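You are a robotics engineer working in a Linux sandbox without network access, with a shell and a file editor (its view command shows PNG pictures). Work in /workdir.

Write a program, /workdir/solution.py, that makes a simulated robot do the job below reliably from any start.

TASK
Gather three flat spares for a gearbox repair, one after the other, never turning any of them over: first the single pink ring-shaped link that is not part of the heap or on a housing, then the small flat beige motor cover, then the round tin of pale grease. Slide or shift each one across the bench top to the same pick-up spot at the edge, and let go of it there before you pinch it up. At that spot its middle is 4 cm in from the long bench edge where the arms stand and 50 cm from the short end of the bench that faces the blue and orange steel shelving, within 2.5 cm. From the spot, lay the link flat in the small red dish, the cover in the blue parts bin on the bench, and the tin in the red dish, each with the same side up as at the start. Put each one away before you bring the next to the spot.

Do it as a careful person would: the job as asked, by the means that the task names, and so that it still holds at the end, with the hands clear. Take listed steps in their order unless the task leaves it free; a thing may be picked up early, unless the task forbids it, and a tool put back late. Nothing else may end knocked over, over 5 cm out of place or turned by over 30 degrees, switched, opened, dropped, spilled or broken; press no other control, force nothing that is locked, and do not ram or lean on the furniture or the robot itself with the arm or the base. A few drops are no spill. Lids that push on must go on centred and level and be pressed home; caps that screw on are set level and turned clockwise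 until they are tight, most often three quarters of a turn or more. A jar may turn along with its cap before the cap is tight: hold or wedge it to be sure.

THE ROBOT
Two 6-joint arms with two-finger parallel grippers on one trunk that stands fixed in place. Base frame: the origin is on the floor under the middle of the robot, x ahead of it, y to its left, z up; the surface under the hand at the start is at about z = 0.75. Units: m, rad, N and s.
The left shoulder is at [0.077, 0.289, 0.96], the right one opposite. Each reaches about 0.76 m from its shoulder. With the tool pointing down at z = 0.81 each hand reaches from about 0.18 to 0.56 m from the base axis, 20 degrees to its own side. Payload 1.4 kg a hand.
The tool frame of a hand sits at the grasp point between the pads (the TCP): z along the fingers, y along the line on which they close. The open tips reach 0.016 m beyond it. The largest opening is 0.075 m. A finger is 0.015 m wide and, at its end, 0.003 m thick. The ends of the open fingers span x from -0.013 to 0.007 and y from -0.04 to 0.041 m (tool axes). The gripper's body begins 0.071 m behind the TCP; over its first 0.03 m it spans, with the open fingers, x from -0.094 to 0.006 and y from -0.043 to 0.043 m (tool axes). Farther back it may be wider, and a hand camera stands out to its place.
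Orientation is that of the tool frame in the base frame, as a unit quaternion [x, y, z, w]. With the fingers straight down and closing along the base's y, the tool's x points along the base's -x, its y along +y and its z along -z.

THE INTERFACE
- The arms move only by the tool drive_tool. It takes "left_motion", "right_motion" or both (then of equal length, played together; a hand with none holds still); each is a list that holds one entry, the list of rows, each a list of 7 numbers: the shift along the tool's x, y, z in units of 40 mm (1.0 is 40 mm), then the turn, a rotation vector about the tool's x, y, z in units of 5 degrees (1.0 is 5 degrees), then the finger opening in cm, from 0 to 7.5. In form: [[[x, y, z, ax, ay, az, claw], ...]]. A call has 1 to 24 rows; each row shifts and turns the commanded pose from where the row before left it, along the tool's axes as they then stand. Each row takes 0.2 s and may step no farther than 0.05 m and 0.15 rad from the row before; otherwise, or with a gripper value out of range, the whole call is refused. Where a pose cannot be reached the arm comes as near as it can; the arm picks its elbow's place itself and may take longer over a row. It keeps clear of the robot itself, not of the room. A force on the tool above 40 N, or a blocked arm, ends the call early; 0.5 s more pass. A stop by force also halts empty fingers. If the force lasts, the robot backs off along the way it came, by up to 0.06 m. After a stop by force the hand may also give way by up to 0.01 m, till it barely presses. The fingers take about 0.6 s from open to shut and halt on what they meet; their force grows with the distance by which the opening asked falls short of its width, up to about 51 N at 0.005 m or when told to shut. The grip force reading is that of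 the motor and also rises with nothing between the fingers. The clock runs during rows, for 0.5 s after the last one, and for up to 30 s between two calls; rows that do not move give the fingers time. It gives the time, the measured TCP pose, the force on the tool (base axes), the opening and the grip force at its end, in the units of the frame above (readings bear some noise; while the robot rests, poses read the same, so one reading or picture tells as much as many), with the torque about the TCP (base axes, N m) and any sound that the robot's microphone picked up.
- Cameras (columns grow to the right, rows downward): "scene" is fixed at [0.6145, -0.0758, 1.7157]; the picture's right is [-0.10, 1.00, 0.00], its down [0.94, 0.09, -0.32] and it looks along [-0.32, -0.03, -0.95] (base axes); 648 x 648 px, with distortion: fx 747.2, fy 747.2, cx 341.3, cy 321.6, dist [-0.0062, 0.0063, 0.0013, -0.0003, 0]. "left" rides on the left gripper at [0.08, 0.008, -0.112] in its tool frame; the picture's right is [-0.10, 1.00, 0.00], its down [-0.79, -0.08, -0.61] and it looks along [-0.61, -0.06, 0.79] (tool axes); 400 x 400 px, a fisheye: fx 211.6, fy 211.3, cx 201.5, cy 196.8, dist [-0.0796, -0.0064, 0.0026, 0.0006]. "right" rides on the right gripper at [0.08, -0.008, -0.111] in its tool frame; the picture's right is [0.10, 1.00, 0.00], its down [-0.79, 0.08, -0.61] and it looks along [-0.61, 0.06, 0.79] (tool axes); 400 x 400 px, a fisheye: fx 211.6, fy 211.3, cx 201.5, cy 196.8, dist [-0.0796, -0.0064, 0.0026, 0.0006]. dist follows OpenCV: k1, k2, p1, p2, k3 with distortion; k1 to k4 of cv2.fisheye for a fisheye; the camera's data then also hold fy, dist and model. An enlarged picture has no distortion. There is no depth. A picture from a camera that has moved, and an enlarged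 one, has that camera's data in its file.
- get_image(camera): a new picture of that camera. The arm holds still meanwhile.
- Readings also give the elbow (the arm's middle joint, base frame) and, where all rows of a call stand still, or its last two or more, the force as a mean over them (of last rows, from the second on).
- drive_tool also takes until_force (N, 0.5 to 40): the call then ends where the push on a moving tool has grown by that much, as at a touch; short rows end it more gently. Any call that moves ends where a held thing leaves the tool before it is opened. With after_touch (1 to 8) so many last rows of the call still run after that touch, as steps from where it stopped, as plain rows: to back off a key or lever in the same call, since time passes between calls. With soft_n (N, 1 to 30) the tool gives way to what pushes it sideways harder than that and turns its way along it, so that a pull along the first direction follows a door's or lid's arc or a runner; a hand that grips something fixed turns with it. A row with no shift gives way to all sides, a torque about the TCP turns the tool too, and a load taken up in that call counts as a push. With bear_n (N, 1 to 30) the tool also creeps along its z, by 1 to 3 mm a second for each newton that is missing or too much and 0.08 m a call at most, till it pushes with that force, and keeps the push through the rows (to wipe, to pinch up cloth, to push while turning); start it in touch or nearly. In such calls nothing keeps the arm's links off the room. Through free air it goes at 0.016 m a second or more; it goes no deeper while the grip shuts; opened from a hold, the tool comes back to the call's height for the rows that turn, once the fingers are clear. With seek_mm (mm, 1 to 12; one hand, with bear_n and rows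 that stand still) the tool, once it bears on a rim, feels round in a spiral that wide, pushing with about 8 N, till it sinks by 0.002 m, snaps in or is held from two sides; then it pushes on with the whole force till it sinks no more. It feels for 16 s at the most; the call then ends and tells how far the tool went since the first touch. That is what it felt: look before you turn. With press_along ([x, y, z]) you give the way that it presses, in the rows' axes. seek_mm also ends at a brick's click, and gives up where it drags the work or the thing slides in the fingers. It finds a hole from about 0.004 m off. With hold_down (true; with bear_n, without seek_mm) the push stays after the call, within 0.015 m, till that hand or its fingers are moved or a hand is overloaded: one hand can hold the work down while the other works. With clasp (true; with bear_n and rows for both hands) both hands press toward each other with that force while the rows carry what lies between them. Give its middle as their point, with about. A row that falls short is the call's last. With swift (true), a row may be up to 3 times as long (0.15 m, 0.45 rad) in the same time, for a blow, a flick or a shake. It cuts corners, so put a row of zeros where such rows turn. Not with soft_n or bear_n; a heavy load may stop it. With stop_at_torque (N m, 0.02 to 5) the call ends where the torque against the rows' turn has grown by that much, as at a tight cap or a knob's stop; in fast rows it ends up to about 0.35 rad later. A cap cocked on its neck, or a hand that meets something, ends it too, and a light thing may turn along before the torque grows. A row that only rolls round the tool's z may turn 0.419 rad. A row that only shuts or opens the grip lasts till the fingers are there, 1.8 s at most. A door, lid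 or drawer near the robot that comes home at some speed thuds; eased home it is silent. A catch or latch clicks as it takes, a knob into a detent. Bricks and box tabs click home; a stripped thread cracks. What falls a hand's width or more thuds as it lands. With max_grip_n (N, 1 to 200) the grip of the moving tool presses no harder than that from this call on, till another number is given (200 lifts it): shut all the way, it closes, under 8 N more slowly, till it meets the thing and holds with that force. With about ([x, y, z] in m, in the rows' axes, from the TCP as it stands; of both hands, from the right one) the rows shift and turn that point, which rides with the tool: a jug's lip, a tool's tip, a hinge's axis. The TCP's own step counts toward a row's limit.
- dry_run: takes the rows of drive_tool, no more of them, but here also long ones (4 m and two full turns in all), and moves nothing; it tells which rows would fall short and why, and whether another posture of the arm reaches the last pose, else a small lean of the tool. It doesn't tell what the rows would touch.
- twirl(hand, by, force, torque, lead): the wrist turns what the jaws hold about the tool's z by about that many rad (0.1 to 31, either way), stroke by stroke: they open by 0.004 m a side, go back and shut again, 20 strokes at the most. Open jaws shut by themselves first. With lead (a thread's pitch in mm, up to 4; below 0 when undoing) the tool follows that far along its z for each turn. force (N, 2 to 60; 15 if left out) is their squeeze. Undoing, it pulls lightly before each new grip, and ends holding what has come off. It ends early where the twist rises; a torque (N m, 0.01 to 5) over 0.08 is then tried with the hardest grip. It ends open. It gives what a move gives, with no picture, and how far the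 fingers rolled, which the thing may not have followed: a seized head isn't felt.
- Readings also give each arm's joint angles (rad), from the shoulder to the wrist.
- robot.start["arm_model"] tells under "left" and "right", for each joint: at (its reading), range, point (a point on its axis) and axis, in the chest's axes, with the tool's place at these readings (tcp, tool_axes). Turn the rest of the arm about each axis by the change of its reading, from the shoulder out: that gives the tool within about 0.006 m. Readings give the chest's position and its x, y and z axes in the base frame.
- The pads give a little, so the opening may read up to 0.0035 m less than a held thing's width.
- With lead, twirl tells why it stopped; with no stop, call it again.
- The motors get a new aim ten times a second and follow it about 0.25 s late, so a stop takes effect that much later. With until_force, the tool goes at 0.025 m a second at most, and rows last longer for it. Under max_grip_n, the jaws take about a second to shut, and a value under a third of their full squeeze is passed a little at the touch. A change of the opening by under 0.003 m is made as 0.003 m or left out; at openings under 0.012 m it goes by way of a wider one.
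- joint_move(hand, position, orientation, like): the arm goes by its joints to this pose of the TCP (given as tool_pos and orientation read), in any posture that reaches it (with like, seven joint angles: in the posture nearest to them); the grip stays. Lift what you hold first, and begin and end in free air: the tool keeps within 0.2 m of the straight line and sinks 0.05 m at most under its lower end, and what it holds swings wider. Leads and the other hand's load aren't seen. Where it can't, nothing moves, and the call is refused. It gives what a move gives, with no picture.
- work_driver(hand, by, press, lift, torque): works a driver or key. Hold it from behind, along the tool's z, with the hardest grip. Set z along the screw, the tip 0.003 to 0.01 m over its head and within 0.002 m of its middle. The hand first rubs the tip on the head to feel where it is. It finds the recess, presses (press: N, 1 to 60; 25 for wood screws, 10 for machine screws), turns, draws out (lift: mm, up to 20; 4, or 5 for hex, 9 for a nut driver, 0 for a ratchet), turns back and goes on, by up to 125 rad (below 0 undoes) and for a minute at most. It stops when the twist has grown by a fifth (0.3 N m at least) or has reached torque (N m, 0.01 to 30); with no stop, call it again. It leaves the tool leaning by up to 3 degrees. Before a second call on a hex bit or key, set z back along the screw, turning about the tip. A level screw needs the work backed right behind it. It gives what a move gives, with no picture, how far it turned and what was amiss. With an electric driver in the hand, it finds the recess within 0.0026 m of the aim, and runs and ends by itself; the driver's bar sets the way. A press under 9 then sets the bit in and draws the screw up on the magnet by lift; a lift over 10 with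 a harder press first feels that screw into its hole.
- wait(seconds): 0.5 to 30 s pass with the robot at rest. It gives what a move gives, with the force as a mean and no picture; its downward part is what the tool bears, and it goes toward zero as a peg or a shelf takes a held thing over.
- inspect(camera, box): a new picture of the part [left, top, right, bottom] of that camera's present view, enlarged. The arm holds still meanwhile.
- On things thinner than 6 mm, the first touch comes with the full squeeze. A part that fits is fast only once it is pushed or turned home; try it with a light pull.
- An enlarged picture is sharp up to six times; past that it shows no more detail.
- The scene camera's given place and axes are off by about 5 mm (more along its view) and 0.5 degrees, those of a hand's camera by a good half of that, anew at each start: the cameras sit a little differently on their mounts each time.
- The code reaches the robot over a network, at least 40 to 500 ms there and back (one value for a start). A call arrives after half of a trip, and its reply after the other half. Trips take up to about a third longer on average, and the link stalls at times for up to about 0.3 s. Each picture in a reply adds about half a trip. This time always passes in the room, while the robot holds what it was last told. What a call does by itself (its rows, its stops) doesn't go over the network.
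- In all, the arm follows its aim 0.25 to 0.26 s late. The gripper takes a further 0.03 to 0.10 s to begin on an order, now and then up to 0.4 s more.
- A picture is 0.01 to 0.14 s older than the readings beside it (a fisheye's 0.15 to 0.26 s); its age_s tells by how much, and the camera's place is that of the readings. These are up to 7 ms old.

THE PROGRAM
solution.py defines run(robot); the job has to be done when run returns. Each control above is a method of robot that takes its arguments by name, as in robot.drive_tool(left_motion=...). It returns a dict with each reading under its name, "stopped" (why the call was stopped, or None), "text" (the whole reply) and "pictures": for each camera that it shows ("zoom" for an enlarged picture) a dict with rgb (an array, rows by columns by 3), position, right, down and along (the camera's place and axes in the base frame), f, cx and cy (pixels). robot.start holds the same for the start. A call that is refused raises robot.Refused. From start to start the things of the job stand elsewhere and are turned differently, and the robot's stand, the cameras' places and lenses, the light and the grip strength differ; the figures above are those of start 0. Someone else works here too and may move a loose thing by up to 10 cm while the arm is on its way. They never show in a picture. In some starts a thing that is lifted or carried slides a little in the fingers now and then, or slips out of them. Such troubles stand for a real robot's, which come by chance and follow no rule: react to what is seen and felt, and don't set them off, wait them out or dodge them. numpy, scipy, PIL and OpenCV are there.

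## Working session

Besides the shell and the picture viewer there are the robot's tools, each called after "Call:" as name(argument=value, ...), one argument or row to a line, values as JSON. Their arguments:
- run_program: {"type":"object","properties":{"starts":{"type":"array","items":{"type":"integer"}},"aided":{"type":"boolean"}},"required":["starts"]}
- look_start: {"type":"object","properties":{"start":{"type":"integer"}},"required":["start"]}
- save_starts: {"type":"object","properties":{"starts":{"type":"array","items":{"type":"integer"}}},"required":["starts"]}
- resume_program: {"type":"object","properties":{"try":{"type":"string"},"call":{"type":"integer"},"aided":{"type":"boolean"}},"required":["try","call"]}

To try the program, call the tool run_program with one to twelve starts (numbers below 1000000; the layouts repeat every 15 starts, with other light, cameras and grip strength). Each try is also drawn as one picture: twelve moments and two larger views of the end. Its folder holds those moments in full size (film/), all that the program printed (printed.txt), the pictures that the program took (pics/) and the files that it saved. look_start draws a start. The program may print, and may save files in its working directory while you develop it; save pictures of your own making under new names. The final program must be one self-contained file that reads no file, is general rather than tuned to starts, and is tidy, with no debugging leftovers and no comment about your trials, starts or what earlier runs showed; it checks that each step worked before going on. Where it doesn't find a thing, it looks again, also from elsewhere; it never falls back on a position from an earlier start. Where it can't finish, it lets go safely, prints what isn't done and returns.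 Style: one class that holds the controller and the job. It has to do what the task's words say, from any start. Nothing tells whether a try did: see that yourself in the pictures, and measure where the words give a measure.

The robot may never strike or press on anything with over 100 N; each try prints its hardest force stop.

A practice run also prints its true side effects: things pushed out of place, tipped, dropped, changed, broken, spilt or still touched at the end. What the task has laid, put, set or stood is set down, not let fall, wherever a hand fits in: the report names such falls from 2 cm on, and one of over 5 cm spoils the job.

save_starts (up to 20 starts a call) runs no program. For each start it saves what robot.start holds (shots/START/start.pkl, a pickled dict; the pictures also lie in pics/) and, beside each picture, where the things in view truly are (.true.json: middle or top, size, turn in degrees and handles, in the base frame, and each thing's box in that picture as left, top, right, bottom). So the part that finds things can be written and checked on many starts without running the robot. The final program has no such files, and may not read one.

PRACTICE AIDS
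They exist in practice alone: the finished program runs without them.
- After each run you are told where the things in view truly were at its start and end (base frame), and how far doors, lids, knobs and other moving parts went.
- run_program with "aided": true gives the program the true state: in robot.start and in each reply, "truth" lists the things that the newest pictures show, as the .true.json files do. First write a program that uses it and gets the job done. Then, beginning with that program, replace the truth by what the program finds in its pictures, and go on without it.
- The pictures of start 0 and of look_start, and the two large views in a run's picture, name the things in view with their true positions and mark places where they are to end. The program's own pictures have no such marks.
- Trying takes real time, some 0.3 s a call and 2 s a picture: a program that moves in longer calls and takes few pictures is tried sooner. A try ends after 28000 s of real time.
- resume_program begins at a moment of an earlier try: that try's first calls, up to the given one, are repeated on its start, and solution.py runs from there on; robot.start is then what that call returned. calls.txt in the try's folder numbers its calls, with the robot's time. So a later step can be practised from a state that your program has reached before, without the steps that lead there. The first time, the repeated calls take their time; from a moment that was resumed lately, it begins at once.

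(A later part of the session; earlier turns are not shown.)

```bash
cd /workdir && cat p3_job.py
```

```text
# ---------------------------------------------------------------- the controller and the job

class SpareGatherer:
    """Drives both arms through the job. A step that fails raises RuntimeError."""

    def __init__(self, robot):
        self.robot = robot
        self.readings = robot.start
        self.places = {}
        self.set_down = set()
        self.doubtful_grips = []
        self.edge = None
        self.spot = None
        self.arms = {hand: SimpleNamespace(
            shape=arm_shape(robot.start["arm_model"][hand], robot.start["chest position"]),
            command=self.tool(hand), opening=FULL_OPENING, parked=False, unsure=False,
            shift=np.zeros(3), turn=np.eye(3), camera=self.stated_camera(hand), mount=np.zeros(3)) for hand in SIDES}

    # ------------------------------------------------------------ the job

    def run(self):
        gathered = set()
        try:
            self.prepare()
            for name, container in ORDER:
                self.gather(name, container)
                gathered.add(name)
        except Exception as trouble:
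            print(f"Cannot go on: {trouble}.")
        self.withdraw()
        for name, container in ORDER:
            done = name in gathered and self.is_in(name, container)
            print(f"The {name} {'lies' if done else 'is NOT put away'} in the {container}.")

    def prepare(self):
        """Map the bench, calibrate both hands against the map and find the pick-up spot."""
        self.withdraw()
        first_views = [self.survey()[0], *self.calibrate("left"), *self.calibrate("right")]
        self.edge = self.search("the long edge", find_long_edge, first_views)
        corner = self.search("the short end", lambda views: find_corner(views, self.edge), [])
        inward, along = edge_axes(self.edge)
        self.spot = np.r_[corner + SPOT_FROM_EDGE * inward + SPOT_FROM_END * along, BENCH_Z]

    def gather(self, name, container):
        """Put one spare away by way of the spot; after a mishap, go on from wherever it lies."""
        slid, self.doubtful_grips = False, []
        for steps_left in range(STEPS_PER_SPARE, -1, -1):
            try:
                self.withdraw()
                self.locate({name, container} | THINGS.keys() - self.places.keys())
                if self.is_in(name, container):
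                    return
                self.set_down.discard(name)
                if steps_left and slid and distance(self.places[name], self.spot) < SPOT_TOLERANCE:
                    self.put_away(name, container)
                elif steps_left:
                    slid = self.slide_to_spot(name, container)
            except RuntimeError as trouble:
                print(f"Trouble with the {name}: {trouble}.")
                slid = False
        raise RuntimeError(f"the {name} did not get into the {container}")

    def is_in(self, name, container):
        return name in self.places and container_at(self.places[name], self.places) == container

    def slide_to_spot(self, name, container):
        """Slide a spare over the bench to the spot and let go of it; gives False if that took a rescue grip."""
        grip = self.hover_over(name, lambda: self.plan_slide(name, container))
        self.pinch(name, grip)
        hand, arm, (bend, end) = grip.hand, self.arms[grip.hand], grip.path
        end = poses_over(self.spot, end[3:4], end[4], grip.held)[0]
        poses = [*between(grip.pose, bend, 0.016), *between(bend, end, 0.016)]
        floor = self.pose(hand)[2] - arm.shift[2]
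        self.move(hand, [raised(self.pose(hand), -0.001)])
        for count, pose in enumerate(poses + [end] * 4, 1 - len(poses)):
            self.drag(hand, pose, floor + arm.shift[2])
            self.places[name] = at_height(under_hand(self.pose(hand), grip.held), BENCH_Z)
            self.check_hold(name, grip)
            if count % 5 == 0:
                self.aligned_view(hand, carried=name)
            if count >= 0 and distance(self.pose(hand), end) < 0.003:
                break
        if grip.hooks:
            self.doubtful_grips.append(grip)
        else:
            self.release(hand, SLIDE_PLAY)
        return grip.opening == THINGS[name].opening

    def put_away(self, name, container):
        """Pinch a spare up from the spot and set it down in its container."""
        grip = self.hover_over(name, lambda: self.plan_transfer(name, container, self.places[name], {}))
        if distance(self.places[name], self.spot) > SPOT_TOLERANCE + 0.004:
            raise RuntimeError("it is no longer at the spot")
        hand = grip.hand
        self.pinch(name, grip)
        try:
            goal = self.bring_over(name, container, grip)
            self.land(hand, goal)
            self.check_hold(name, grip)
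        except RuntimeError:
            if self.holds(name, grip):
                self.carry(name, grip, raised(grip.pose, CARRY_ROOM))
            raise
        self.places[name] = under_hand(self.pose(hand), grip.held)
        self.release(hand, RELEASE_PLAY)
        self.set_down.add(name)
        self.move(hand, [at_height(self.aim(hand), BENCH_Z + THINGS[container].height + HOVER)])
        self.note(self.aligned_view(hand, carried=name), name)

    def bring_over(self, name, container, grip):
        """Carry a spare over its container, as the cameras see it from there; gives the pose for setting down."""
        for _ in range(4):
            goal, before = self.plan_release(name, container, grip).pose, dict(self.places)
            self.carry(name, grip, raised(goal, THINGS[container].height + CARRY_ROOM - FLOOR_THICKNESS))
            view, seen = self.look_round(grip.hand, carried=name)
            if container not in {*seen, *view.landmarks}:
                raise RuntimeError(f"the {container} is not under the hand")
            if not has_moved(container, before[container], self.places[container], 0.003):
                return goal
        raise RuntimeError(f"the {container} does not stay in its place")

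    def hover_over(self, name, plan):
        """Hover over a spare with a grip that fits what the cameras see from there, and give that grip."""
        for _ in range(4):
            grip = plan()
            if grip is None:
                raise RuntimeError("no hand can get at it")
            before = dict(self.places)
            self.travel(grip.hand, raised(grip.pose, HOVER), grip.opening)
            if not (self.note(self.look_round(grip.hand)[0], name) or grip.blind):
                self.doubtful_grips.append(grip)
                raise RuntimeError("the hand's camera does not see it")
            if not any(has_moved(other, place, self.places[other], 0.006) for other, place in before.items()):
                grip.pose = pinch_pose(name, self.places[name], *grip.pose[3:])
                return grip
        raise RuntimeError("things do not stay in their places")

    def pinch(self, name, grip):
        """Lower the open fingers round a spare, check by the hand's camera where it lies, and shut them on it."""
        hand, thing = grip.hand, THINGS[name]
        self.doubtful_grips.append(grip)
        self.land(hand, self.plan_approach(name, grip), feel=False)
        for leeway in (1, 1, 1.3, 1.6):
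            self.land(hand, grip.pose, feel=thing.tip_height == 0)
            if thing.tip_height == 0:
                self.calibrate_by_touch(hand, grip.pose[2])
            before = self.places[name]
            there = grip.blind or grip.hooks or self.note(self.hand_view(hand), name)
            if not there or has_moved(name, before, self.places[name], 0.009):
                raise RuntimeError("it is not between the fingers")
            grip.pose = pinch_pose(name, self.places[name], *grip.pose[3:])
            miss = in_hand(self.pose(hand), grip.pose)[:2]
            if np.all(np.abs(miss) < leeway * np.array(thing.leeway)):
                self.set_opening(hand, 0, max_grip_n=thing.grip)
                self.check_hold(name, grip)
                grip.held[0] += miss[0]
                self.doubtful_grips.pop()
                return
            self.move(hand, [raised(self.pose(hand), 0.022)], step=0.01)
        raise RuntimeError("the fingers do not come down round it")

    def carry(self, name, grip, goal):
        """Carry a spare to a pose, no higher than the things on the way ask for."""
        hand = grip.hand
        try:
            self.move(hand, self.plan_carry(name, grip, goal), step=0.016, rest=1)
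            self.check_hold(name, grip)
        finally:
            self.places[name] = at_height(under_hand(self.pose(hand), grip.held), BENCH_Z)

    def holds(self, name, grip):
        return grip.hooks or THINGS[name].size[1] - 0.006 < self.gap(grip.hand) < grip.opening - 0.007

    def check_hold(self, name, grip):
        if not self.holds(name, grip):
            raise RuntimeError("the fingers do not hold it")

    def release(self, hand, play):
        """Ease the push off, open the fingers by some play and lift them; the joints' lag turns round on the way up.

        Fingers that then cannot open further are wedged in a container: they go back down and open less.
        """
        gap = self.gap(hand)
        for opening in (gap + play, gap + play / 2):
            pose, lag = self.pose(hand), np.clip(self.lag(hand), -FREE_LAG, FREE_LAG)
            self.move(hand, [pose])
            self.set_opening(hand, opening)
            self.move(hand, [raised(pose - lag / 2, up) for up in (0.003, HOVER)], step=0.01)
            self.set_opening(hand, opening + 0.012)
            if self.gap(hand) > self.arms[hand].opening - 0.004:
                return
            self.lower(hand, pose, feel=True)
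        raise RuntimeError(f"the {hand} hand's fingers are wedged")

    def withdraw(self):
        """Set down whatever a hand still holds, and park both arms."""
        for hand, arm in self.arms.items():
            try:
                if arm.opening == 0 and self.gap(hand) > 0.005:
                    self.lower(hand, at_height(self.pose(hand), BENCH_Z), feel=True)
                    self.release(hand, RELEASE_PLAY)
                self.park(hand)
            except (RuntimeError, self.robot.Refused) as trouble:
                print(f"The {hand} hand could not withdraw: {trouble}.")

    # ------------------------------------------------------------ planning

    def others(self, name):
        return {other: place for other, place in self.places.items() if other != name}

    def risks(self, hand, poses, name, gap, held=None, rise=HOVER):
        """For each pose, a cost for coming near other things, the robot's plate or the arm's limits."""
        arm = self.arms[hand]
        costs = strain(arm, poses, rise)
        able = costs < 2 * RISK_LIMIT
        if able.any():
            points = outline(poses[able], name, gap, held)
            room = room_for(poses[able], points, self.others(name))
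            plate = prism_distance(points[..., 0] - arm.shift[0] - PLATE_FRONT, points[..., 2] - PLATE_TOP).min(axis=1)
            costs[able] += shortfall(room, 0.012, 0.005) + shortfall(room, 0.03, 0.04) + shortfall(plate, 0.024, 0.005)
        return np.where(able, costs, np.inf)

    def grips(self, name, place, sliding=False):
        """The ways to take hold of a spare, the best first; for sliding, they need not be square to its sides."""
        thing, grips = THINGS[name], []
        for skew in SLIGHT_SKEWS if sliding and name != "tin" else (0,):
            turns = YAWS if name == "tin" else (skew, skew + np.pi)
            grips += self.rate_grips(name, place, thing.opening, turns, thing.leans, 10 * skew ** 2)
        if sliding and thing.rescue and distance(place, self.spot) > 0.03:
            grips += self.rate_grips(name, place, *thing.rescue, RESCUE_COST)
        return sorted(grips, key=lambda grip: grip.cost)

    def rate_grips(self, name, place, opening, turns, leans, base_cost):
        """The feasible grips of either hand at each turn and lean.

        Those that were tried without sure success cost more, and so do blind ones, which hide the spare from
        the hand's camera behind a wall.
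        """
        thing = THINGS[name]
        yaws = wrap(place[3] + place[4] * thing.twist + np.array(turns))
        poses = np.array([pinch_pose(name, place, yaw, lean) for yaw in yaws for lean in leans])
        blinds = room_for(poses, at_poses(poses, SIGHT_LINE), self.others(name)) < 0.003
        for hand in SIDES:
            risks = self.risks(hand, poses, name, opening)
            costs = base_cost + risks + BLIND_COST * blinds + thing.lean_cost * poses[:, 4] ** 2
            for tried in self.doubtful_grips:
                if tried.hand == hand and tried.opening == opening:
                    costs += 1.5 * (np.linalg.norm(wrap(poses - tried.pose) * [10, 10, 0, 1, 2], axis=1) < 0.4)
            for pose, risk, blind, cost in zip(poses, risks, blinds, costs):
                if risk < RISK_LIMIT:
                    yield SimpleNamespace(hand=hand, pose=pose, held=in_hand(pose, place), opening=opening,
                                          hooks=opening == 0, blind=blind, cost=cost)

    def plan_approach(self, name, grip):
        """The pose just over a spare to come down to; aside, if the fingers might land on something next to it."""
        thing = THINGS[name]
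        shifts = np.vstack([by * heading(YAWS) for by in (0, 0.006, 0.012)])
        poses = raised(grip.pose, thing.height - thing.tip_height + 0.008) + np.pad(shifts, ((0, 0), (0, 3)))
        room = room_for(poses, outline(poses, name, grip.opening, None), self.others(name))
        return poses[np.argmin(shortfall(room, 0.015, 0.005) + 20 * np.hypot(*shifts.T))]

    def plan_release(self, name, container, grip):
        """The best pose for setting a held spare down in a container, leaving room for the spares to come."""
        box, place, thing = THINGS[container], self.places[container], THINGS[name]
        slack = (np.array(box.foot) - thing.size[1]) / 2 - WALL_THICKNESS
        grid = [(x * slack[0], y * slack[1], FLOOR_THICKNESS)
                for x in np.linspace(-0.9, 0.9, 17) for y in np.linspace(-0.8, 0.8, 7)]
        poses = poses_over(put(np.array(grid), place), wrap(place[3] + YAWS), grip.pose[4], grip.held)
        gap = thing.size[1] + RELEASE_PLAY
        costs = self.risks(grip.hand, poses, name, gap, grip.held, box.height + HOVER)
        good = costs <= costs.min() + RISK_LIMIT
        poses, costs = poses[good], costs[good]
        costs += shortfall(room_for(poses, outline(poses, name, gap, None), {container: place}), 0.005, 0.001)
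        for later, home in ORDER[ORDER.index((name, container)) + 1:]:
            if home == container:
                offset = (box.foot[0] - THINGS[later].size[0]) / 2 - WALL_THICKNESS - 0.005
                ends = put(np.array([[offset, 0, FLOOR_THICKNESS], [-offset, 0, FLOOR_THICKNESS]]), place)
                foot = load_outline(poses, name, grip.held)
< truncated lines 280-355 >
...eeded, z + 0.004), needed)
        steps = np.arange(len(poses))
        poses[:, 2] = (needed - 0.012 * np.maximum(np.abs(steps[:, None] - steps) - 1, 0)).max(axis=1)
        return np.vstack([poses, goal])

    # ------------------------------------------------------------ looking

    def survey(self, carried=None):
        """Look at the bench from above and note what has moved; gives the view and the things in sight."""
        view = make_view(self.robot.get_image(camera="scene")["pictures"]["scene"])
        seen = set()
        for name in THINGS:
            for blob in self.candidates(view, name)[:3] if name != carried else ():
                if self.still_there(view, name, blob, 0.002) or self.note(self.close_up(view, name, blob.place), name):
                    seen.add(name)
                    break
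        return view, seen

    def close_up(self, view, name, place):
        """An enlarged scene view of a thing and some bench top round it."""
        container = container_at(place, self.places)
        if container and not THINGS[name].hollow:
            name, place = container, self.places[container]
        box = box_round(view, place[:3], 0.7 * THINGS[name].size[0] + 0.04)
        return make_view(self.robot.inspect(camera="scene", box=box)["pictures"]["zoom"])

    def candidates(self, view, name):
        """The blobs that may be a thing; those in easy reach and near its last place come first."""
        blobs = [blob for blob in find(view, name, self.places)
                 if all(overlap(view, other, place, blob) < blob.overlap for other, place in self.others(name).items())]
        for blob in blobs:
            reach = min(distance(blob.place, arm.shape.base) for arm in self.arms.values()) - THINGS[name].size[0] / 2
            away = distance(blob.place, self.places[name]) if name in self.places else abs(blob.place[1]) - 0.18
            blob.score = blob.overlap - 2 * max(reach - 0.53, 0) - 2 * max(away - 0.13, 0)
        return sorted((blob for blob in blobs if blob.score > 0.45), key=lambda blob: -blob.score)

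    def still_there(self, view, name, blob, slack):
        """Whether a blob shows a thing at the place that is known."""
        if name not in self.places:
            return False
        return (not has_moved(name, blob.place, self.places[name], slack)
                or overlap(view, name, self.places[name], blob) > blob.overlap - 0.03)

    def note(self, view, name, slack=0.0):
        """Whether a thing surely shows in a view; its place is taken from there unless it is within the slack."""
        for blob in self.candidates(view, name):
            if slack and self.still_there(view, name, blob, slack):
                return True
            if blob.overlap > SURE_OVERLAP and blob.overlap + blob.share > SURE_SUM:
                self.update(name, blob.place)
                return True
        return False

    def update(self, name, place):
        """Give a thing a new place; a container takes along what lies in it."""
        for other in self.others(name):
            if self.is_in(other, name):
                old = self.places[name]
                yaw = old[3] + wrap(2 * (place[3] - old[3])) / 2
                self.places[other] = under_hand(np.r_[place[:3], yaw], in_hand(old, self.places[other]))
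        self.places[name] = place

    def locate(self, names):
        """Find things from above, or else with the hands' cameras; what was set down may lie hidden."""
        missing = names - self.set_down - self.survey()[1]
        if missing:
            missing -= self.survey()[1]
        views = self.hand_views()
        while missing and (view := next(views, None)):
            missing = {other for other in missing if not self.note(view, other)}
        if missing:
            raise RuntimeError(f"the {' and the '.join(missing)} cannot be seen")

    def search(self, what, finder, views):
        """Add views from the hands until a finder gives a part of the bench."""
        more_views = self.hand_views()
        while not views or (found := finder(views)) is None:
            views.append(next(more_views, None))
            if views[-1] is None:
                raise RuntimeError(f"{what} of the bench is not in sight")
        return found

    def look_round(self, hand, carried=None):
        """Note what has moved, from above and from a hand; gives the hand's view and the things in sight."""
        seen = self.survey(carried)[1]
        view = self.aligned_view(hand, carried)
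        for name, place in self.others(carried).items():
            near = distance(place, view.position) < THINGS[name].size[0] / 2 + 0.15
            if name not in seen and near and self.note(view, name, 0.004):
                seen.add(name)
        return view, seen

    def hand_views(self):
        """Views of the bench from several poses of either hand."""
        for hand in sorted(SIDES, key=SIDES.get):
            for pose in (OVERVIEW_POSE, *LOOK_POSES):
                self.travel(hand, self.mirrored(hand, pose), FULL_OPENING)
                yield self.aligned_view(hand)

    def hand_view(self, hand):
        """A hand camera's view, set into the map by the readings and the calibration."""
        arm = self.arms[hand]
        view = make_view(self.robot.get_image(camera=hand)["pictures"][hand])
        position, axes = self.tool(hand)
        view.position = position + axes @ (arm.camera + arm.mount)
        tip = position + axes @ TIP_IN_TOOL
        hide(view, tip + finger_points(self.gap(hand) + 0.004) @ (axes @ HAND_TO_TOOL).T)
        move_view(view, tip, arm.shift, arm.turn)
        return view

    def aligned_view(self, hand, carried=None, error=FINE_ERROR):
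        """A hand camera's view fitted to the map by landmarks; the hand's calibration is corrected by that fit."""
        arm, view, pivot = self.arms[hand], self.hand_view(hand), self.pose(hand)[:3]
        places = {name: place for name, place in self.others(carried).items()
                  if THINGS[name].hollow or not container_at(place, self.places)}
        shift, turn, view.landmarks = fit_camera(view, pivot, places, self.edge, error)
        move_view(view, pivot, shift, turn)
        arm.shift, arm.turn = arm.shift + shift, turn @ arm.turn
        return view

    def calibrate(self, hand):
        """Find how a hand's camera sits and how far its readings are from the map; gives two fitted views."""
        arm, views = self.arms[hand], []
        for pose in LOOK_POSES:
            self.travel(hand, self.mirrored(hand, pose), FULL_OPENING)
            if not arm.mount.any():
                self.measure_mount(hand)
            before = arm.shift, arm.turn
            view = self.aligned_view(hand, error=FINE_ERROR if views else RAW_ERROR)
            if len(view.landmarks) >= 3:
                views.append(view)
            else:
                arm.shift, arm.turn = before
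            if len(views) == 2:
                return views
        if not views:
            raise RuntimeError(f"the {hand} hand's camera cannot be fitted to the bench")
        return views

    def stated_camera(self, hand):
        """The stated position of a hand's camera in its tool frame."""
        position, axes = self.tool(hand)
        return (self.robot.start["pictures"][hand]["position"] - position) @ axes

    def measure_mount(self, hand):
        """Find from the fingertips in its picture how far a hand's camera is from its stated position."""
        position, axes = self.tool(hand)
        view = make_view(self.robot.get_image(camera=hand)["pictures"][hand])
        box = box_round(view, position + axes @ TIP_CORNER_IN_TOOL, 0.05)
        view = make_view(self.robot.inspect(camera=hand, box=box)["pictures"]["zoom"])
        arm, camera = self.arms[hand], camera_from_fingertips(view, axes, self.gap(hand))
        if camera is not None and np.linalg.norm(camera - arm.camera) < 0.015:
            arm.mount = camera - arm.camera

    def calibrate_by_touch(self, hand, z):
        """With the fingertips on the bench at a known height, correct their distance from the hand's camera."""
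        arm = self.arms[hand]
        sight = arm.turn @ self.tool(hand)[1] @ SIGHT_IN_TOOL
        further = (z - self.pose(hand)[2]) / sight[2]
        arm.shift, arm.mount = arm.shift + further * sight, arm.mount - further / 2 * SIGHT_IN_TOOL

    # ------------------------------------------------------------ moving

    @staticmethod
    def mirrored(hand, pose):
        return pose * [1, SIDES[hand], 1, SIDES[hand], 1]

    def tool(self, hand):
        """The position and the axes of a tool as they are read."""
        return (np.array(self.readings[f"{hand}_tool_pos"], float),
                Rotation.from_quat(self.readings[f"{hand}_orientation"]).as_matrix())

    def gap(self, hand):
        return self.readings[f"{hand}_finger_gap"]

    def in_map(self, hand, position, axes):
        arm = self.arms[hand]
        yaw, pitch, _ = Rotation.from_matrix(arm.turn @ axes @ HAND_TO_TOOL).as_euler("ZYX")
        return np.r_[position + axes @ TIP_IN_TOOL + arm.shift, yaw, -pitch]

    def pose(self, hand):
        """Where a hand is."""
        return self.in_map(hand, *self.tool(hand))

    def aim(self, hand):
        """Where a hand is told to be."""
        return self.in_map(hand, *self.arms[hand].command)

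    def rows_to(self, hand, pose):
        """The rows that take a hand's command to a pose."""
        arm = self.arms[hand]
        position, axes = arm.command
        new_axes = arm.turn.T @ hand_axes(pose) @ HAND_TO_TOOL
        arm.command = (pose[:3] - arm.shift - new_axes @ TIP_IN_TOOL, new_axes)
        shift, turn = arm.command[0] - position, Rotation.from_matrix(axes.T @ new_axes).as_rotvec()
        count = int(max(np.linalg.norm(shift) / MAX_SHIFT, np.linalg.norm(turn) / MAX_TURN)) + 1
        turns = Rotation.from_rotvec(np.outer(np.arange(count) / count, turn)).as_matrix()
        return [[*(shift / count @ axes @ so_far / 0.04), *(np.degrees(turn / count) / 5)] for so_far in turns]

    def drive(self, hand, rows, **options):
        """Play rows; where they are cut short or out of reach, the command is only roughly known after that."""
        arm = self.arms[hand]
        arm.parked = False
        for first in range(0, len(rows), MAX_ROWS):
            motion = [[float(value) for value in (*row, arm.opening * 100)] for row in rows[first:first + MAX_ROWS]]
            self.readings = self.robot.drive_tool(**{f"{hand}_motion": [motion]}, **options)
            if self.readings["stopped"] or any("out of reach" in key for key in self.readings):
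                arm.command, arm.unsure = self.tool(hand), True
                break
        if reason := self.readings["stopped"]:
            self.readings = self.robot.wait(seconds=1)
            raise RuntimeError(f"the {hand} hand stopped ({reason})")

    def move(self, hand, goals, step=0.03, rest=0):
        """Send a hand through poses in straight lines, at a step a row."""
        rows = [row for goal in goals for pose in between(self.aim(hand), goal, step)
                for row in self.rows_to(hand, pose)]
        self.drive(hand, rows + [[0] * 6] * rest)

    def set_opening(self, hand, opening, **options):
        self.arms[hand].opening = min(opening, FULL_OPENING)
        self.drive(hand, [[0] * 6] * 2, **options)

    def travel(self, hand, goal, opening):
        """Go to a pose with the other arm parked, by way of a height that clears all things."""
        self.park(next(other for other in SIDES if other != hand))
        self.fly(hand, goal, opening)

    def park(self, hand):
        """Take a hand out of the way; a command that is only roughly known is set anew there."""
        arm = self.arms[hand]
        if not arm.parked:
            self.fly(hand, self.mirrored(hand, PARK_POSE), FULL_OPENING)
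        if arm.unsure:
            position, axes = arm.command
            self.readings = self.robot.joint_move(
                hand=hand, position=position.tolist(), orientation=Rotation.from_matrix(axes).as_quat().tolist(),
                like=list(self.readings[f"{hand}_joint angles"]))
        arm.parked, arm.unsure = True, False

    def fly(self, hand, goal, opening):
        aim = self.aim(hand)
        if aim[2] < TRAVEL_Z - 0.005:
            self.move(hand, [at_height(aim, max(aim[2], BENCH_Z + HOVER)), aloft(aim)], step=0.02)
        self.arms[hand].opening = opening
        self.move(hand, [aloft(goal), goal], rest=1)

    def lag(self, hand):
        """How far a hand's aim is ahead of it."""
        return self.aim(hand) - self.pose(hand)

    def drag(self, hand, goal, floor):
        """Go one step over the bench, aiming lower if the hand floats and higher if it rubs too hard."""
        lag = self.lag(hand)
        rubbing = np.hypot(*lag[:2]) - FREE_LAG[0]
        if rubbing > 0.025:
            raise RuntimeError(f"the {hand} hand is held up")
        floating = max(self.pose(hand)[2] - floor - 0.0005, 0) if rubbing < 0.002 else 0
        rise = np.clip(0.25 * rubbing, -0.0005, 0.003) - floating
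        z = np.clip(self.aim(hand)[2] + rise, floor - 0.008, floor + 0.008)
        self.move(hand, [np.r_[goal[:2] + np.clip(lag[:2], -FREE_LAG[:2], FREE_LAG[:2]), z, goal[3:]]], step=0.01)

    def lower(self, hand, goal, feel=False):
        """Lower a hand to a pose within a narrowing funnel; with feel, go on until it meets something.

        The aim is corrected step by step, as the soft joints lag. Gives the height over the pose at the end.
        """
        stalled = False
        for _ in range(40):
            pose, lag = self.pose(hand), self.lag(hand)
            height = pose[2] - goal[2]
            touches = stalled and -lag[2] > (TOUCH_LAG if height < LANDING_SLACK else BLOCKED_LAG)
            if touches or (height < 0.002 and not feel):
                return height
            if height < -0.015:
                break
            centred = distance(pose, goal) < 0.003 + 0.12 * height or height < 0.004
            down = np.clip(height / 3, 0.003, 0.003 if stalled else 0.012) if centred else 0.001
            aside = np.clip(lag[:2] + 0.6 * (goal - pose)[:2], -MAX_LAG, MAX_LAG)
            self.move(hand, [np.r_[pose[:2] + aside, pose[2] + lag[2] - down, goal[3:]]], step=0.004)
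            stalled = centred and pose[2] - self.pose(hand)[2] < 0.4 * down or lag[2] < -MAX_LAG
        raise RuntimeError(f"the {hand} hand does not meet the surface")

    def land(self, hand, goal, feel=True):
        """Lower a hand onto a pose, check that nothing holds it up, and ease the push off."""
        if self.lower(hand, goal, feel) > LANDING_SLACK:
            raise RuntimeError(f"the {hand} hand is held up")
        if self.lag(hand)[2] < -TOUCH_LAG:
            self.move(hand, [at_height(self.aim(hand), self.pose(hand)[2] - 0.003)])


def run(robot):
    SpareGatherer(robot).run()
```

View /tmp/v.png

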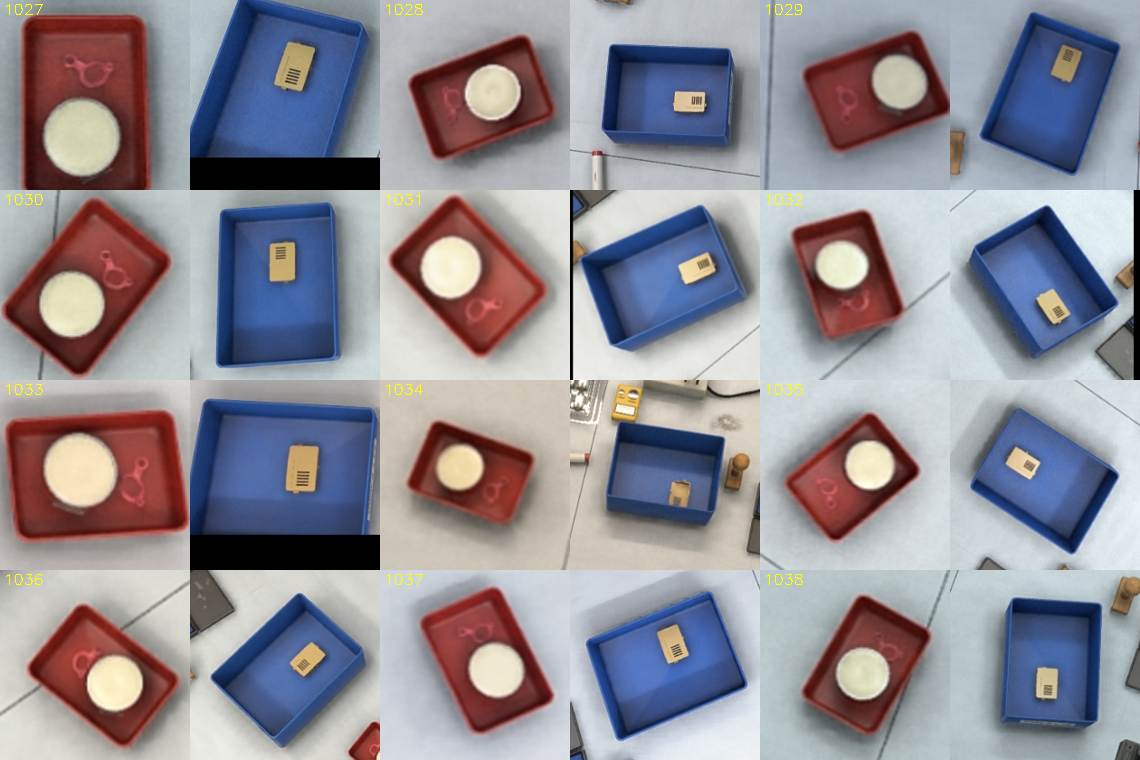

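```bash
cd /workdir && cat trace.py tile.py judge.py; sed -n 275,360p p3_job.py
```

```text
"""trace.py RUNDIR name : where a spare shows in each scene picture"""
import sys, json, glob, os, cv2
from lib import *
run,n=sys.argv[1:3]; last=None
for f in sorted(glob.glob(run+'/pics/*_scene.png'),key=lambda f:int(os.path.basename(f).split('_')[0])):
    p=json.load(open(f[:-4]+'.json')); p['rgb']=cv2.imread(f)[...,::-1]; v=make_view(p)
    b=[b for b in find(v,n,{}) if b.overlap>.6 and abs(b.place[1])<.3 and b.place[0]<.62]
    print(os.path.basename(f)[:3],*[f'[{x.place[0]*1000:.0f} {x.place[1]*1000:.0f} y{np.degrees(wrap(x.place[3])):.0f} s{x.place[4]:.0f}]' for x in b],end='; ')
import sys,cv2,numpy as np
run=sys.argv[1]; T=[]
for n in sys.argv[2:]:
    im=cv2.imread(f'{run}/pics/{n}.png')
    if 'zoom' not in n and 'scene' not in n: im=im[90:330,80:320]
    im=cv2.resize(im,(320,320),interpolation=cv2.INTER_CUBIC); cv2.putText(im,n,(3,14),0,.5,(0,255,255),1); T.append(im)
while len(T)%4: T.append(T[0]*0)
cv2.imwrite('/tmp/v.png',np.vstack([np.hstack(T[i:i+4]) for i in range(0,len(T),4)]))
"""judge.py RUNDIR... : from the scene pictures of a run, where each spare was seen lying free, against the true spot"""
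import sys, json, glob, re, os, numpy as np, cv2
from lib import *
NAME={'crank link':'link','motor cover':'cover','grease tin':'tin','reject dish':'dish','pin bin':'bin'}
def pic(path):
    p=json.load(open(path[:-4]+'.json')); p['rgb']=cv2.imread(path)[...,::-1]; return make_view(p)
for run in sys.argv[1:]:
    s=int(run.rstrip('/').split('start')[-1]); t=json.load(open(f'shots/{s%15}/pics/000_scene.true.json')); t=t if isinstance(t,list) else t['things']
    T={NAME[x['name']]:np.array((x.get('centre') or x['top'])[:2]) for x in t if x['name'] in NAME}
    strip=[x['top'] for x in t if 'strip' in x['name']][0]; spot=np.array([strip[0]-.095,strip[1]-.35])
    files=sorted(glob.glob(run+'/pics/*_scene.png'),key=lambda f:int(os.path.basename(f).split('_')[0]))
    v=pic(files[1]); P={}
    for n in THINGS:
        b=[b for b in find(v,n,P) if n in T and distance(b.place,T[n])<0.05]
        if b: P[n]=max(b,key=lambda b:b.overlap).place
    offs=np.array([P[n][:2]-T[n] for n in('link','cover','tin') if n in P]); off=np.median(offs,axis=0)
    last={}
    for f in files[1:]:
        v=pic(f)
        for n in('link','cover','tin'):
            for b in find(v,n,{k:P[k] for k in('dish','bin') if k in P}):
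                d=b.place[:2]-off-spot
                if b.overlap>0.6 and b.share>0.8 and np.hypot(*d)<0.06 and all(overlap(v,o,np.r_[b.place[:3],a,1],b)<b.overlap for o in('cover','tin') if o!=n for a in(0,.8,1.6,2.4)):
                    last.setdefault(n,[]).append((int(os.path.basename(f).split('_')[0]),int(round(np.hypot(*d)*1000))))
    print(os.path.basename(run.rstrip('/')),'offset spread',np.round(np.ptp(offs,axis=0)*1000).astype(int),' | '.join(f'{n} '+' '.join(f'{d}mm@{c}' for c,d in last.get(n,[])[-3:]) for n in('link','cover','tin')))
        for later, home in ORDER[ORDER.index((name, container)) + 1:]:
            if home == container:
                offset = (box.foot[0] - THINGS[later].size[0]) / 2 - WALL_THICKNESS - 0.005
                ends = put(np.array([[offset, 0, FLOOR_THICKNESS], [-offset, 0, FLOOR_THICKNESS]]), place)
                foot = load_outline(poses, name, grip.held)
                room = np.maximum(*[room_for(poses, foot, {later: np.r_[end, 0, 1]}) for end in ends])
                costs += shortfall(room, 0.012, 0.005)
        return SimpleNamespace(pose=poses[costs.argmin()], cost=costs.min())

    def plan_transfer(self, name, container, place, release_costs):
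        """The best grip for taking a spare from a place to its container, or None; release_costs is a memo."""
        best = None
        for grip in self.grips(name, place):
            if best and grip.cost >= best.cost:
                break
            key = (grip.hand, grip.pose[4], round(grip.held[0], 4))
            if key not in release_costs:
                release_costs[key] = self.plan_release(name, container, grip).cost
            grip.cost += release_costs[key]
            if best is None or grip.cost < best.cost:
                best = grip
        return best

    def plan_slide(self, name, container):
        """The best grip, with its path, for sliding a spare to the spot so that it can be put away from there."""
        place, release_costs = self.places[name], {}
        transfers = [self.plan_transfer(name, container, np.r_[self.spot, place[3] + turn, place[4]], release_costs)
                     for turn in YAWS]
        later = np.array([transfer.cost if transfer else np.inf for transfer in transfers])
        options = []
        for grip in self.grips(name, place, sliding=True):
            ends = poses_over(self.spot, grip.pose[3] + YAWS, grip.pose[4], grip.held)
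            risks = self.risks(grip.hand, ends, name, grip.opening, grip.held)
            costs = grip.cost + risks + later + 0.2 * np.abs(YAWS)
            options += [(cost, grip, end) for cost, end, risk in zip(costs, ends, risks) if risk < RISK_LIMIT]
        best = None
        for cost, grip, end in sorted(options, key=lambda option: option[0])[:30]:
            if best and cost >= best.cost - 0.5:
                break
            gap = max(grip.opening - SLIDE_PLAY, 0)
            path_cost, path = self.plan_path(
                grip.pose, end, lambda poses: self.risks(grip.hand, poses, name, gap, grip.held))
            if best is None or cost + path_cost < best.cost:
                best = SimpleNamespace(**{**vars(grip), "cost": cost + path_cost, "path": path})
        return best

    def plan_path(self, start, end, risks_at):
        """The best way over the bench from one pose to another by one bend: its cost, the bend and the end."""
        inward = edge_axes(self.edge)[0]
        aside = heading(np.arctan2(end[0] - start[0], start[1] - end[1]))
        best = (np.inf, None)
        for share, detour in itertools.product((0.5, 0.1, 0.9), DETOURS):
            for turned in (share, 0, 1):
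                bend = start + (end - start) * [share, share, share, turned, 0] + np.r_[detour * aside, 0, 0, 0]
                poses = np.vstack([between(start, bend, 0.012), between(bend, end, 0.012)])
                risks = risks_at(poses) + shortfall((poses[:, :2] - self.edge[0, :2]) @ inward, 0.034, 0.005)
                cost = risks.max() + 0.1 * risks.sum() + 0.012 * len(poses)
                if best[1] is None or cost < best[0] - 0.05:
                    best = (cost, np.array([bend, end]))
            if best[0] < 0.5:
                break
        return best

    def plan_carry(self, name, grip, goal):
        """Poses that bring a spare to a pose, low and over bare bench, rising only over what is in the way."""
        start = self.pose(grip.hand)
        start = np.r_[start[:2], max(start[2], grip.pose[2] + CARRY_ROOM), start[3], goal[4]]
        bystanders = {other: place for other, place in self.others(name).items()
                      if container_at(place, self.places) != dict(ORDER)[name]}

        def risks_at(poses):
            shadow = load_outline(poses, name, grip.held) * [1, 1, 0] + [0, 0, BENCH_Z]
            return strain(self.arms[grip.hand], poses, 0) + shortfall(room_for(poses, shadow, bystanders), 0.03, 0.02)

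        bend, end = self.plan_path(start, at_height(goal, start[2]), risks_at)[1]
        poses = np.vstack([start, between(start, bend, 0.012), between(bend, end, 0.012)])
        needed = np.r_[poses[:-1, 2], goal[2]]
        for z in np.arange(start[2], TRAVEL_Z + 0.02, 0.004):
            poses[:, 2] = z
            room = room_for(poses, outline(poses, name, THINGS[name].size[1], grip.held), self.others(name))
            needed = np.where(room < CARRY_ROOM - 0.004, np.maximum(needed, z + 0.004), needed)
        steps = np.arange(len(poses))
        poses[:, 2] = (needed - 0.012 * np.maximum(np.abs(steps[:, None] - steps) - 1, 0)).max(axis=1)
        return np.vstack([poses, goal])

    # ------------------------------------------------------------ looking
```

```bash
cd /workdir && sed -n 165,480p runs/037_start1034/calls.txt | cut -c1-150 | head -60; ls runs/037_start1034/film; ls runs/037_start1034/pics | grep png | tr '\n' ' '
```

```text
165 189.8 s drive_tool
166 189.9 s get_image
167 190.1 s inspect
168 190.4 s get_image
169 193.4 s drive_tool
170 193.5 s get_image
171 194.0 s get_image
172 195.6 s drive_tool
173 196.6 s drive_tool
174 197.4 s drive_tool
175 198.8 s drive_tool
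176 200.1 s drive_tool
177 205.6 s drive_tool
178 208.8 s drive_tool
179 210.0 s drive_tool
180 211.0 s drive_tool
181 212.0 s drive_tool
182 212.8 s drive_tool
183 213.5 s drive_tool
184 214.3 s drive_tool
185 215.1 s drive_tool
186 215.9 s drive_tool
187 216.7 s drive_tool
188 217.5 s drive_tool
189 218.3 s drive_tool
190 219.0 s drive_tool
191 219.1 s get_image
192 219.3 s inspect
193 219.8 s get_image
194 222.1 s drive_tool
195 226.7 s drive_tool
196 226.8 s get_image
197 233.2 s drive_tool
198 233.2 s get_image
199 233.7 s inspect
200 233.9 s get_image
201 235.2 s drive_tool
202 236.1 s drive_tool
203 237.1 s drive_tool
204 237.9 s drive_tool
205 238.7 s drive_tool
206 239.5 s drive_tool
207 240.3 s drive_tool
208 241.2 s drive_tool
209 242.0 s drive_tool
210 242.8 s drive_tool
211 243.6 s drive_tool
212 243.7 s get_image
213 246.4 s drive_tool
214 247.4 s drive_tool
215 248.4 s drive_tool
216 248.5 s get_image
217 249.7 s drive_tool
218 250.8 s drive_tool
219 251.7 s drive_tool
220 252.7 s drive_tool
221 253.7 s drive_tool
222 253.8 s get_image
223 254.7 s drive_tool
224 255.8 s drive_tool
00_0s.png
01_39s.png
02_78s.png
03_122s.png
04_168s.png
05_220s.png
06_269s.png
07_326s.png
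08_362s.png
09_408s.png
10_451s.png
11_495s.png
000_left.png 000_right.png 000_scene.png 003_scene.png 004_zoom.png 005_zoom.png 006_zoom.png 007_zoom.png 008_zoom.png 010_left.png 011_zoom.png 012_left.png 015_left.png 019_right.png 020_zoom.png 021_right.png 023_right.png 025_right.png 028_scene.png 032_scene.png 033_right.png 048_right.png 053_right.png 061_right.png 068_right.png 076_scene.png 077_zoom.png 080_scene.png 081_left.png 097_left.png 102_scene.png 103_left.png 123_left.png 127_scene.png 128_scene.png 130_scene.png 131_right.png 142_right.png 151_right.png 157_right.png 168_scene.png 169_zoom.png 171_scene.png 172_right.png 184_right.png 189_scene.png 190_zoom.png 191_right.png 193_scene.png 194_right.png 216_scene.png 217_zoom.png 218_scene.png 221_right.png 224_scene.png 225_zoom.png 226_right.png 238_right.png 243_right.png 249_right.png 257_scene.png 258_zoom.png 260_scene.png 261_right.png 272_right.png 277_scene.png 278_zoom.png 279_right.png 281_scene.png 282_right.png 304_scene.png 305_zoom.png 306_zoom.png 308_scene.png 309_right.png 320_right.png 325_right.png 334_scene.png 336_scene.png 337_right.png 348_right.png 353_scene.png 354_right.png 374_right.png 376_scene.png 377_zoom.png 378_scene.png 380_scene.png 381_right.png 391_right.png 396_right.png 402_right.png 409_right.png 416_scene.png 418_scene.png 419_right.png 428_right.png 432_scene.png 433_right.png 449_right.png 452_scene.png 
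```

```bash
cd /workdir && python trace.py runs/037_start1034 cover; echo; python tile.py runs/037_start1034 169_zoom 172_right 184_right 190_zoom 191_right 194_right 217_zoom 221_right 225_zoom 226_right 238_right 243_right 249_right 258_zoom 261_right 272_right && cp /tmp/v.png /tmp/v1.png; python tile.py runs/037_start1034 278_zoom 279_right 282_right 304_scene 305_zoom 306_zoom 309_right 320_right 325_right 337_right 348_right 354_right 374_right 377_zoom 378_scene 452_scene; ls -la runs/037_start1034/pics | head -20; wc -l runs/037_start1034/calls.txt
```

```text
000 [304 12 y9 s1]; 003 [304 12 y9 s1]; 028 [304 12 y9 s1]; 032 [304 12 y9 s1]; 076 [304 12 y9 s1]; 080; 102 [304 12 y9 s1]; 127 [304 12 y9 s1]; 128 [304 12 y9 s1]; 130; 168 [247 -48 y82 s1]; 171; 189; 193; 216; 218; 224 [314 -92 y-140 s1]; 257 [245 -48 y86 s1]; 260; 277; 281; 304 [246 -44 y86 s1]; 308; 334 [250 -52 y82 s1]; 336; 353; 376 [584 -222 y3 s1]; 378 [584 -222 y2 s1]; 380 [584 -222 y2 s1]; 416 [584 -222 y3 s1]; 418 [584 -222 y2 s1]; 432 [584 -222 y3 s1]; 452 [584 -222 y3 s1]; 
total 38896
drwxr-xr-x 2 agent agent  12288 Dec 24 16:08 .
drwxr-xr-x 4 agent agent   4096 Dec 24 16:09 ..
-rw-r--r-- 1 agent agent    275 Jan  1  1970 000_left.json
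-rw-r--r-- 1 agent agent 205662 Jan  1  1970 000_left.png
-rw-r--r-- 1 agent agent    276 Jan  1  1970 000_right.json
-rw-r--r-- 1 agent agent 239915 Jan  1  1970 000_right.png
-rw-r--r-- 1 agent agent    277 Jan  1  1970 000_scene.json
-rw-r--r-- 1 agent agent 585841 Jan  1  1970 000_scene.png
-rw-r--r-- 1 agent agent    277 Jan  1  1970 003_scene.json
-rw-r--r-- 1 agent agent 578238 Jan  1  1970 003_scene.png
-rw-r--r-- 1 agent agent    199 Jan  1  1970 004_zoom.json
-rw-r--r-- 1 agent agent 524951 Jan  1  1970 004_zoom.png
-rw-r--r-- 1 agent agent    199 Jan  1  1970 005_zoom.json
-rw-r--r-- 1 agent agent 546131 Jan  1  1970 005_zoom.png
-rw-r--r-- 1 agent agent    198 Jan  1  1970 006_zoom.json
-rw-r--r-- 1 agent agent 503607 Jan  1  1970 006_zoom.png
-rw-r--r-- 1 agent agent    199 Jan  1  1970 007_zoom.json
-rw-r--r-- 1 agent agent 512097 Jan  1  1970 007_zoom.png
-rw-r--r-- 1 agent agent    199 Jan  1  1970 008_zoom.json
418 runs/037_start1034/calls.txt
```

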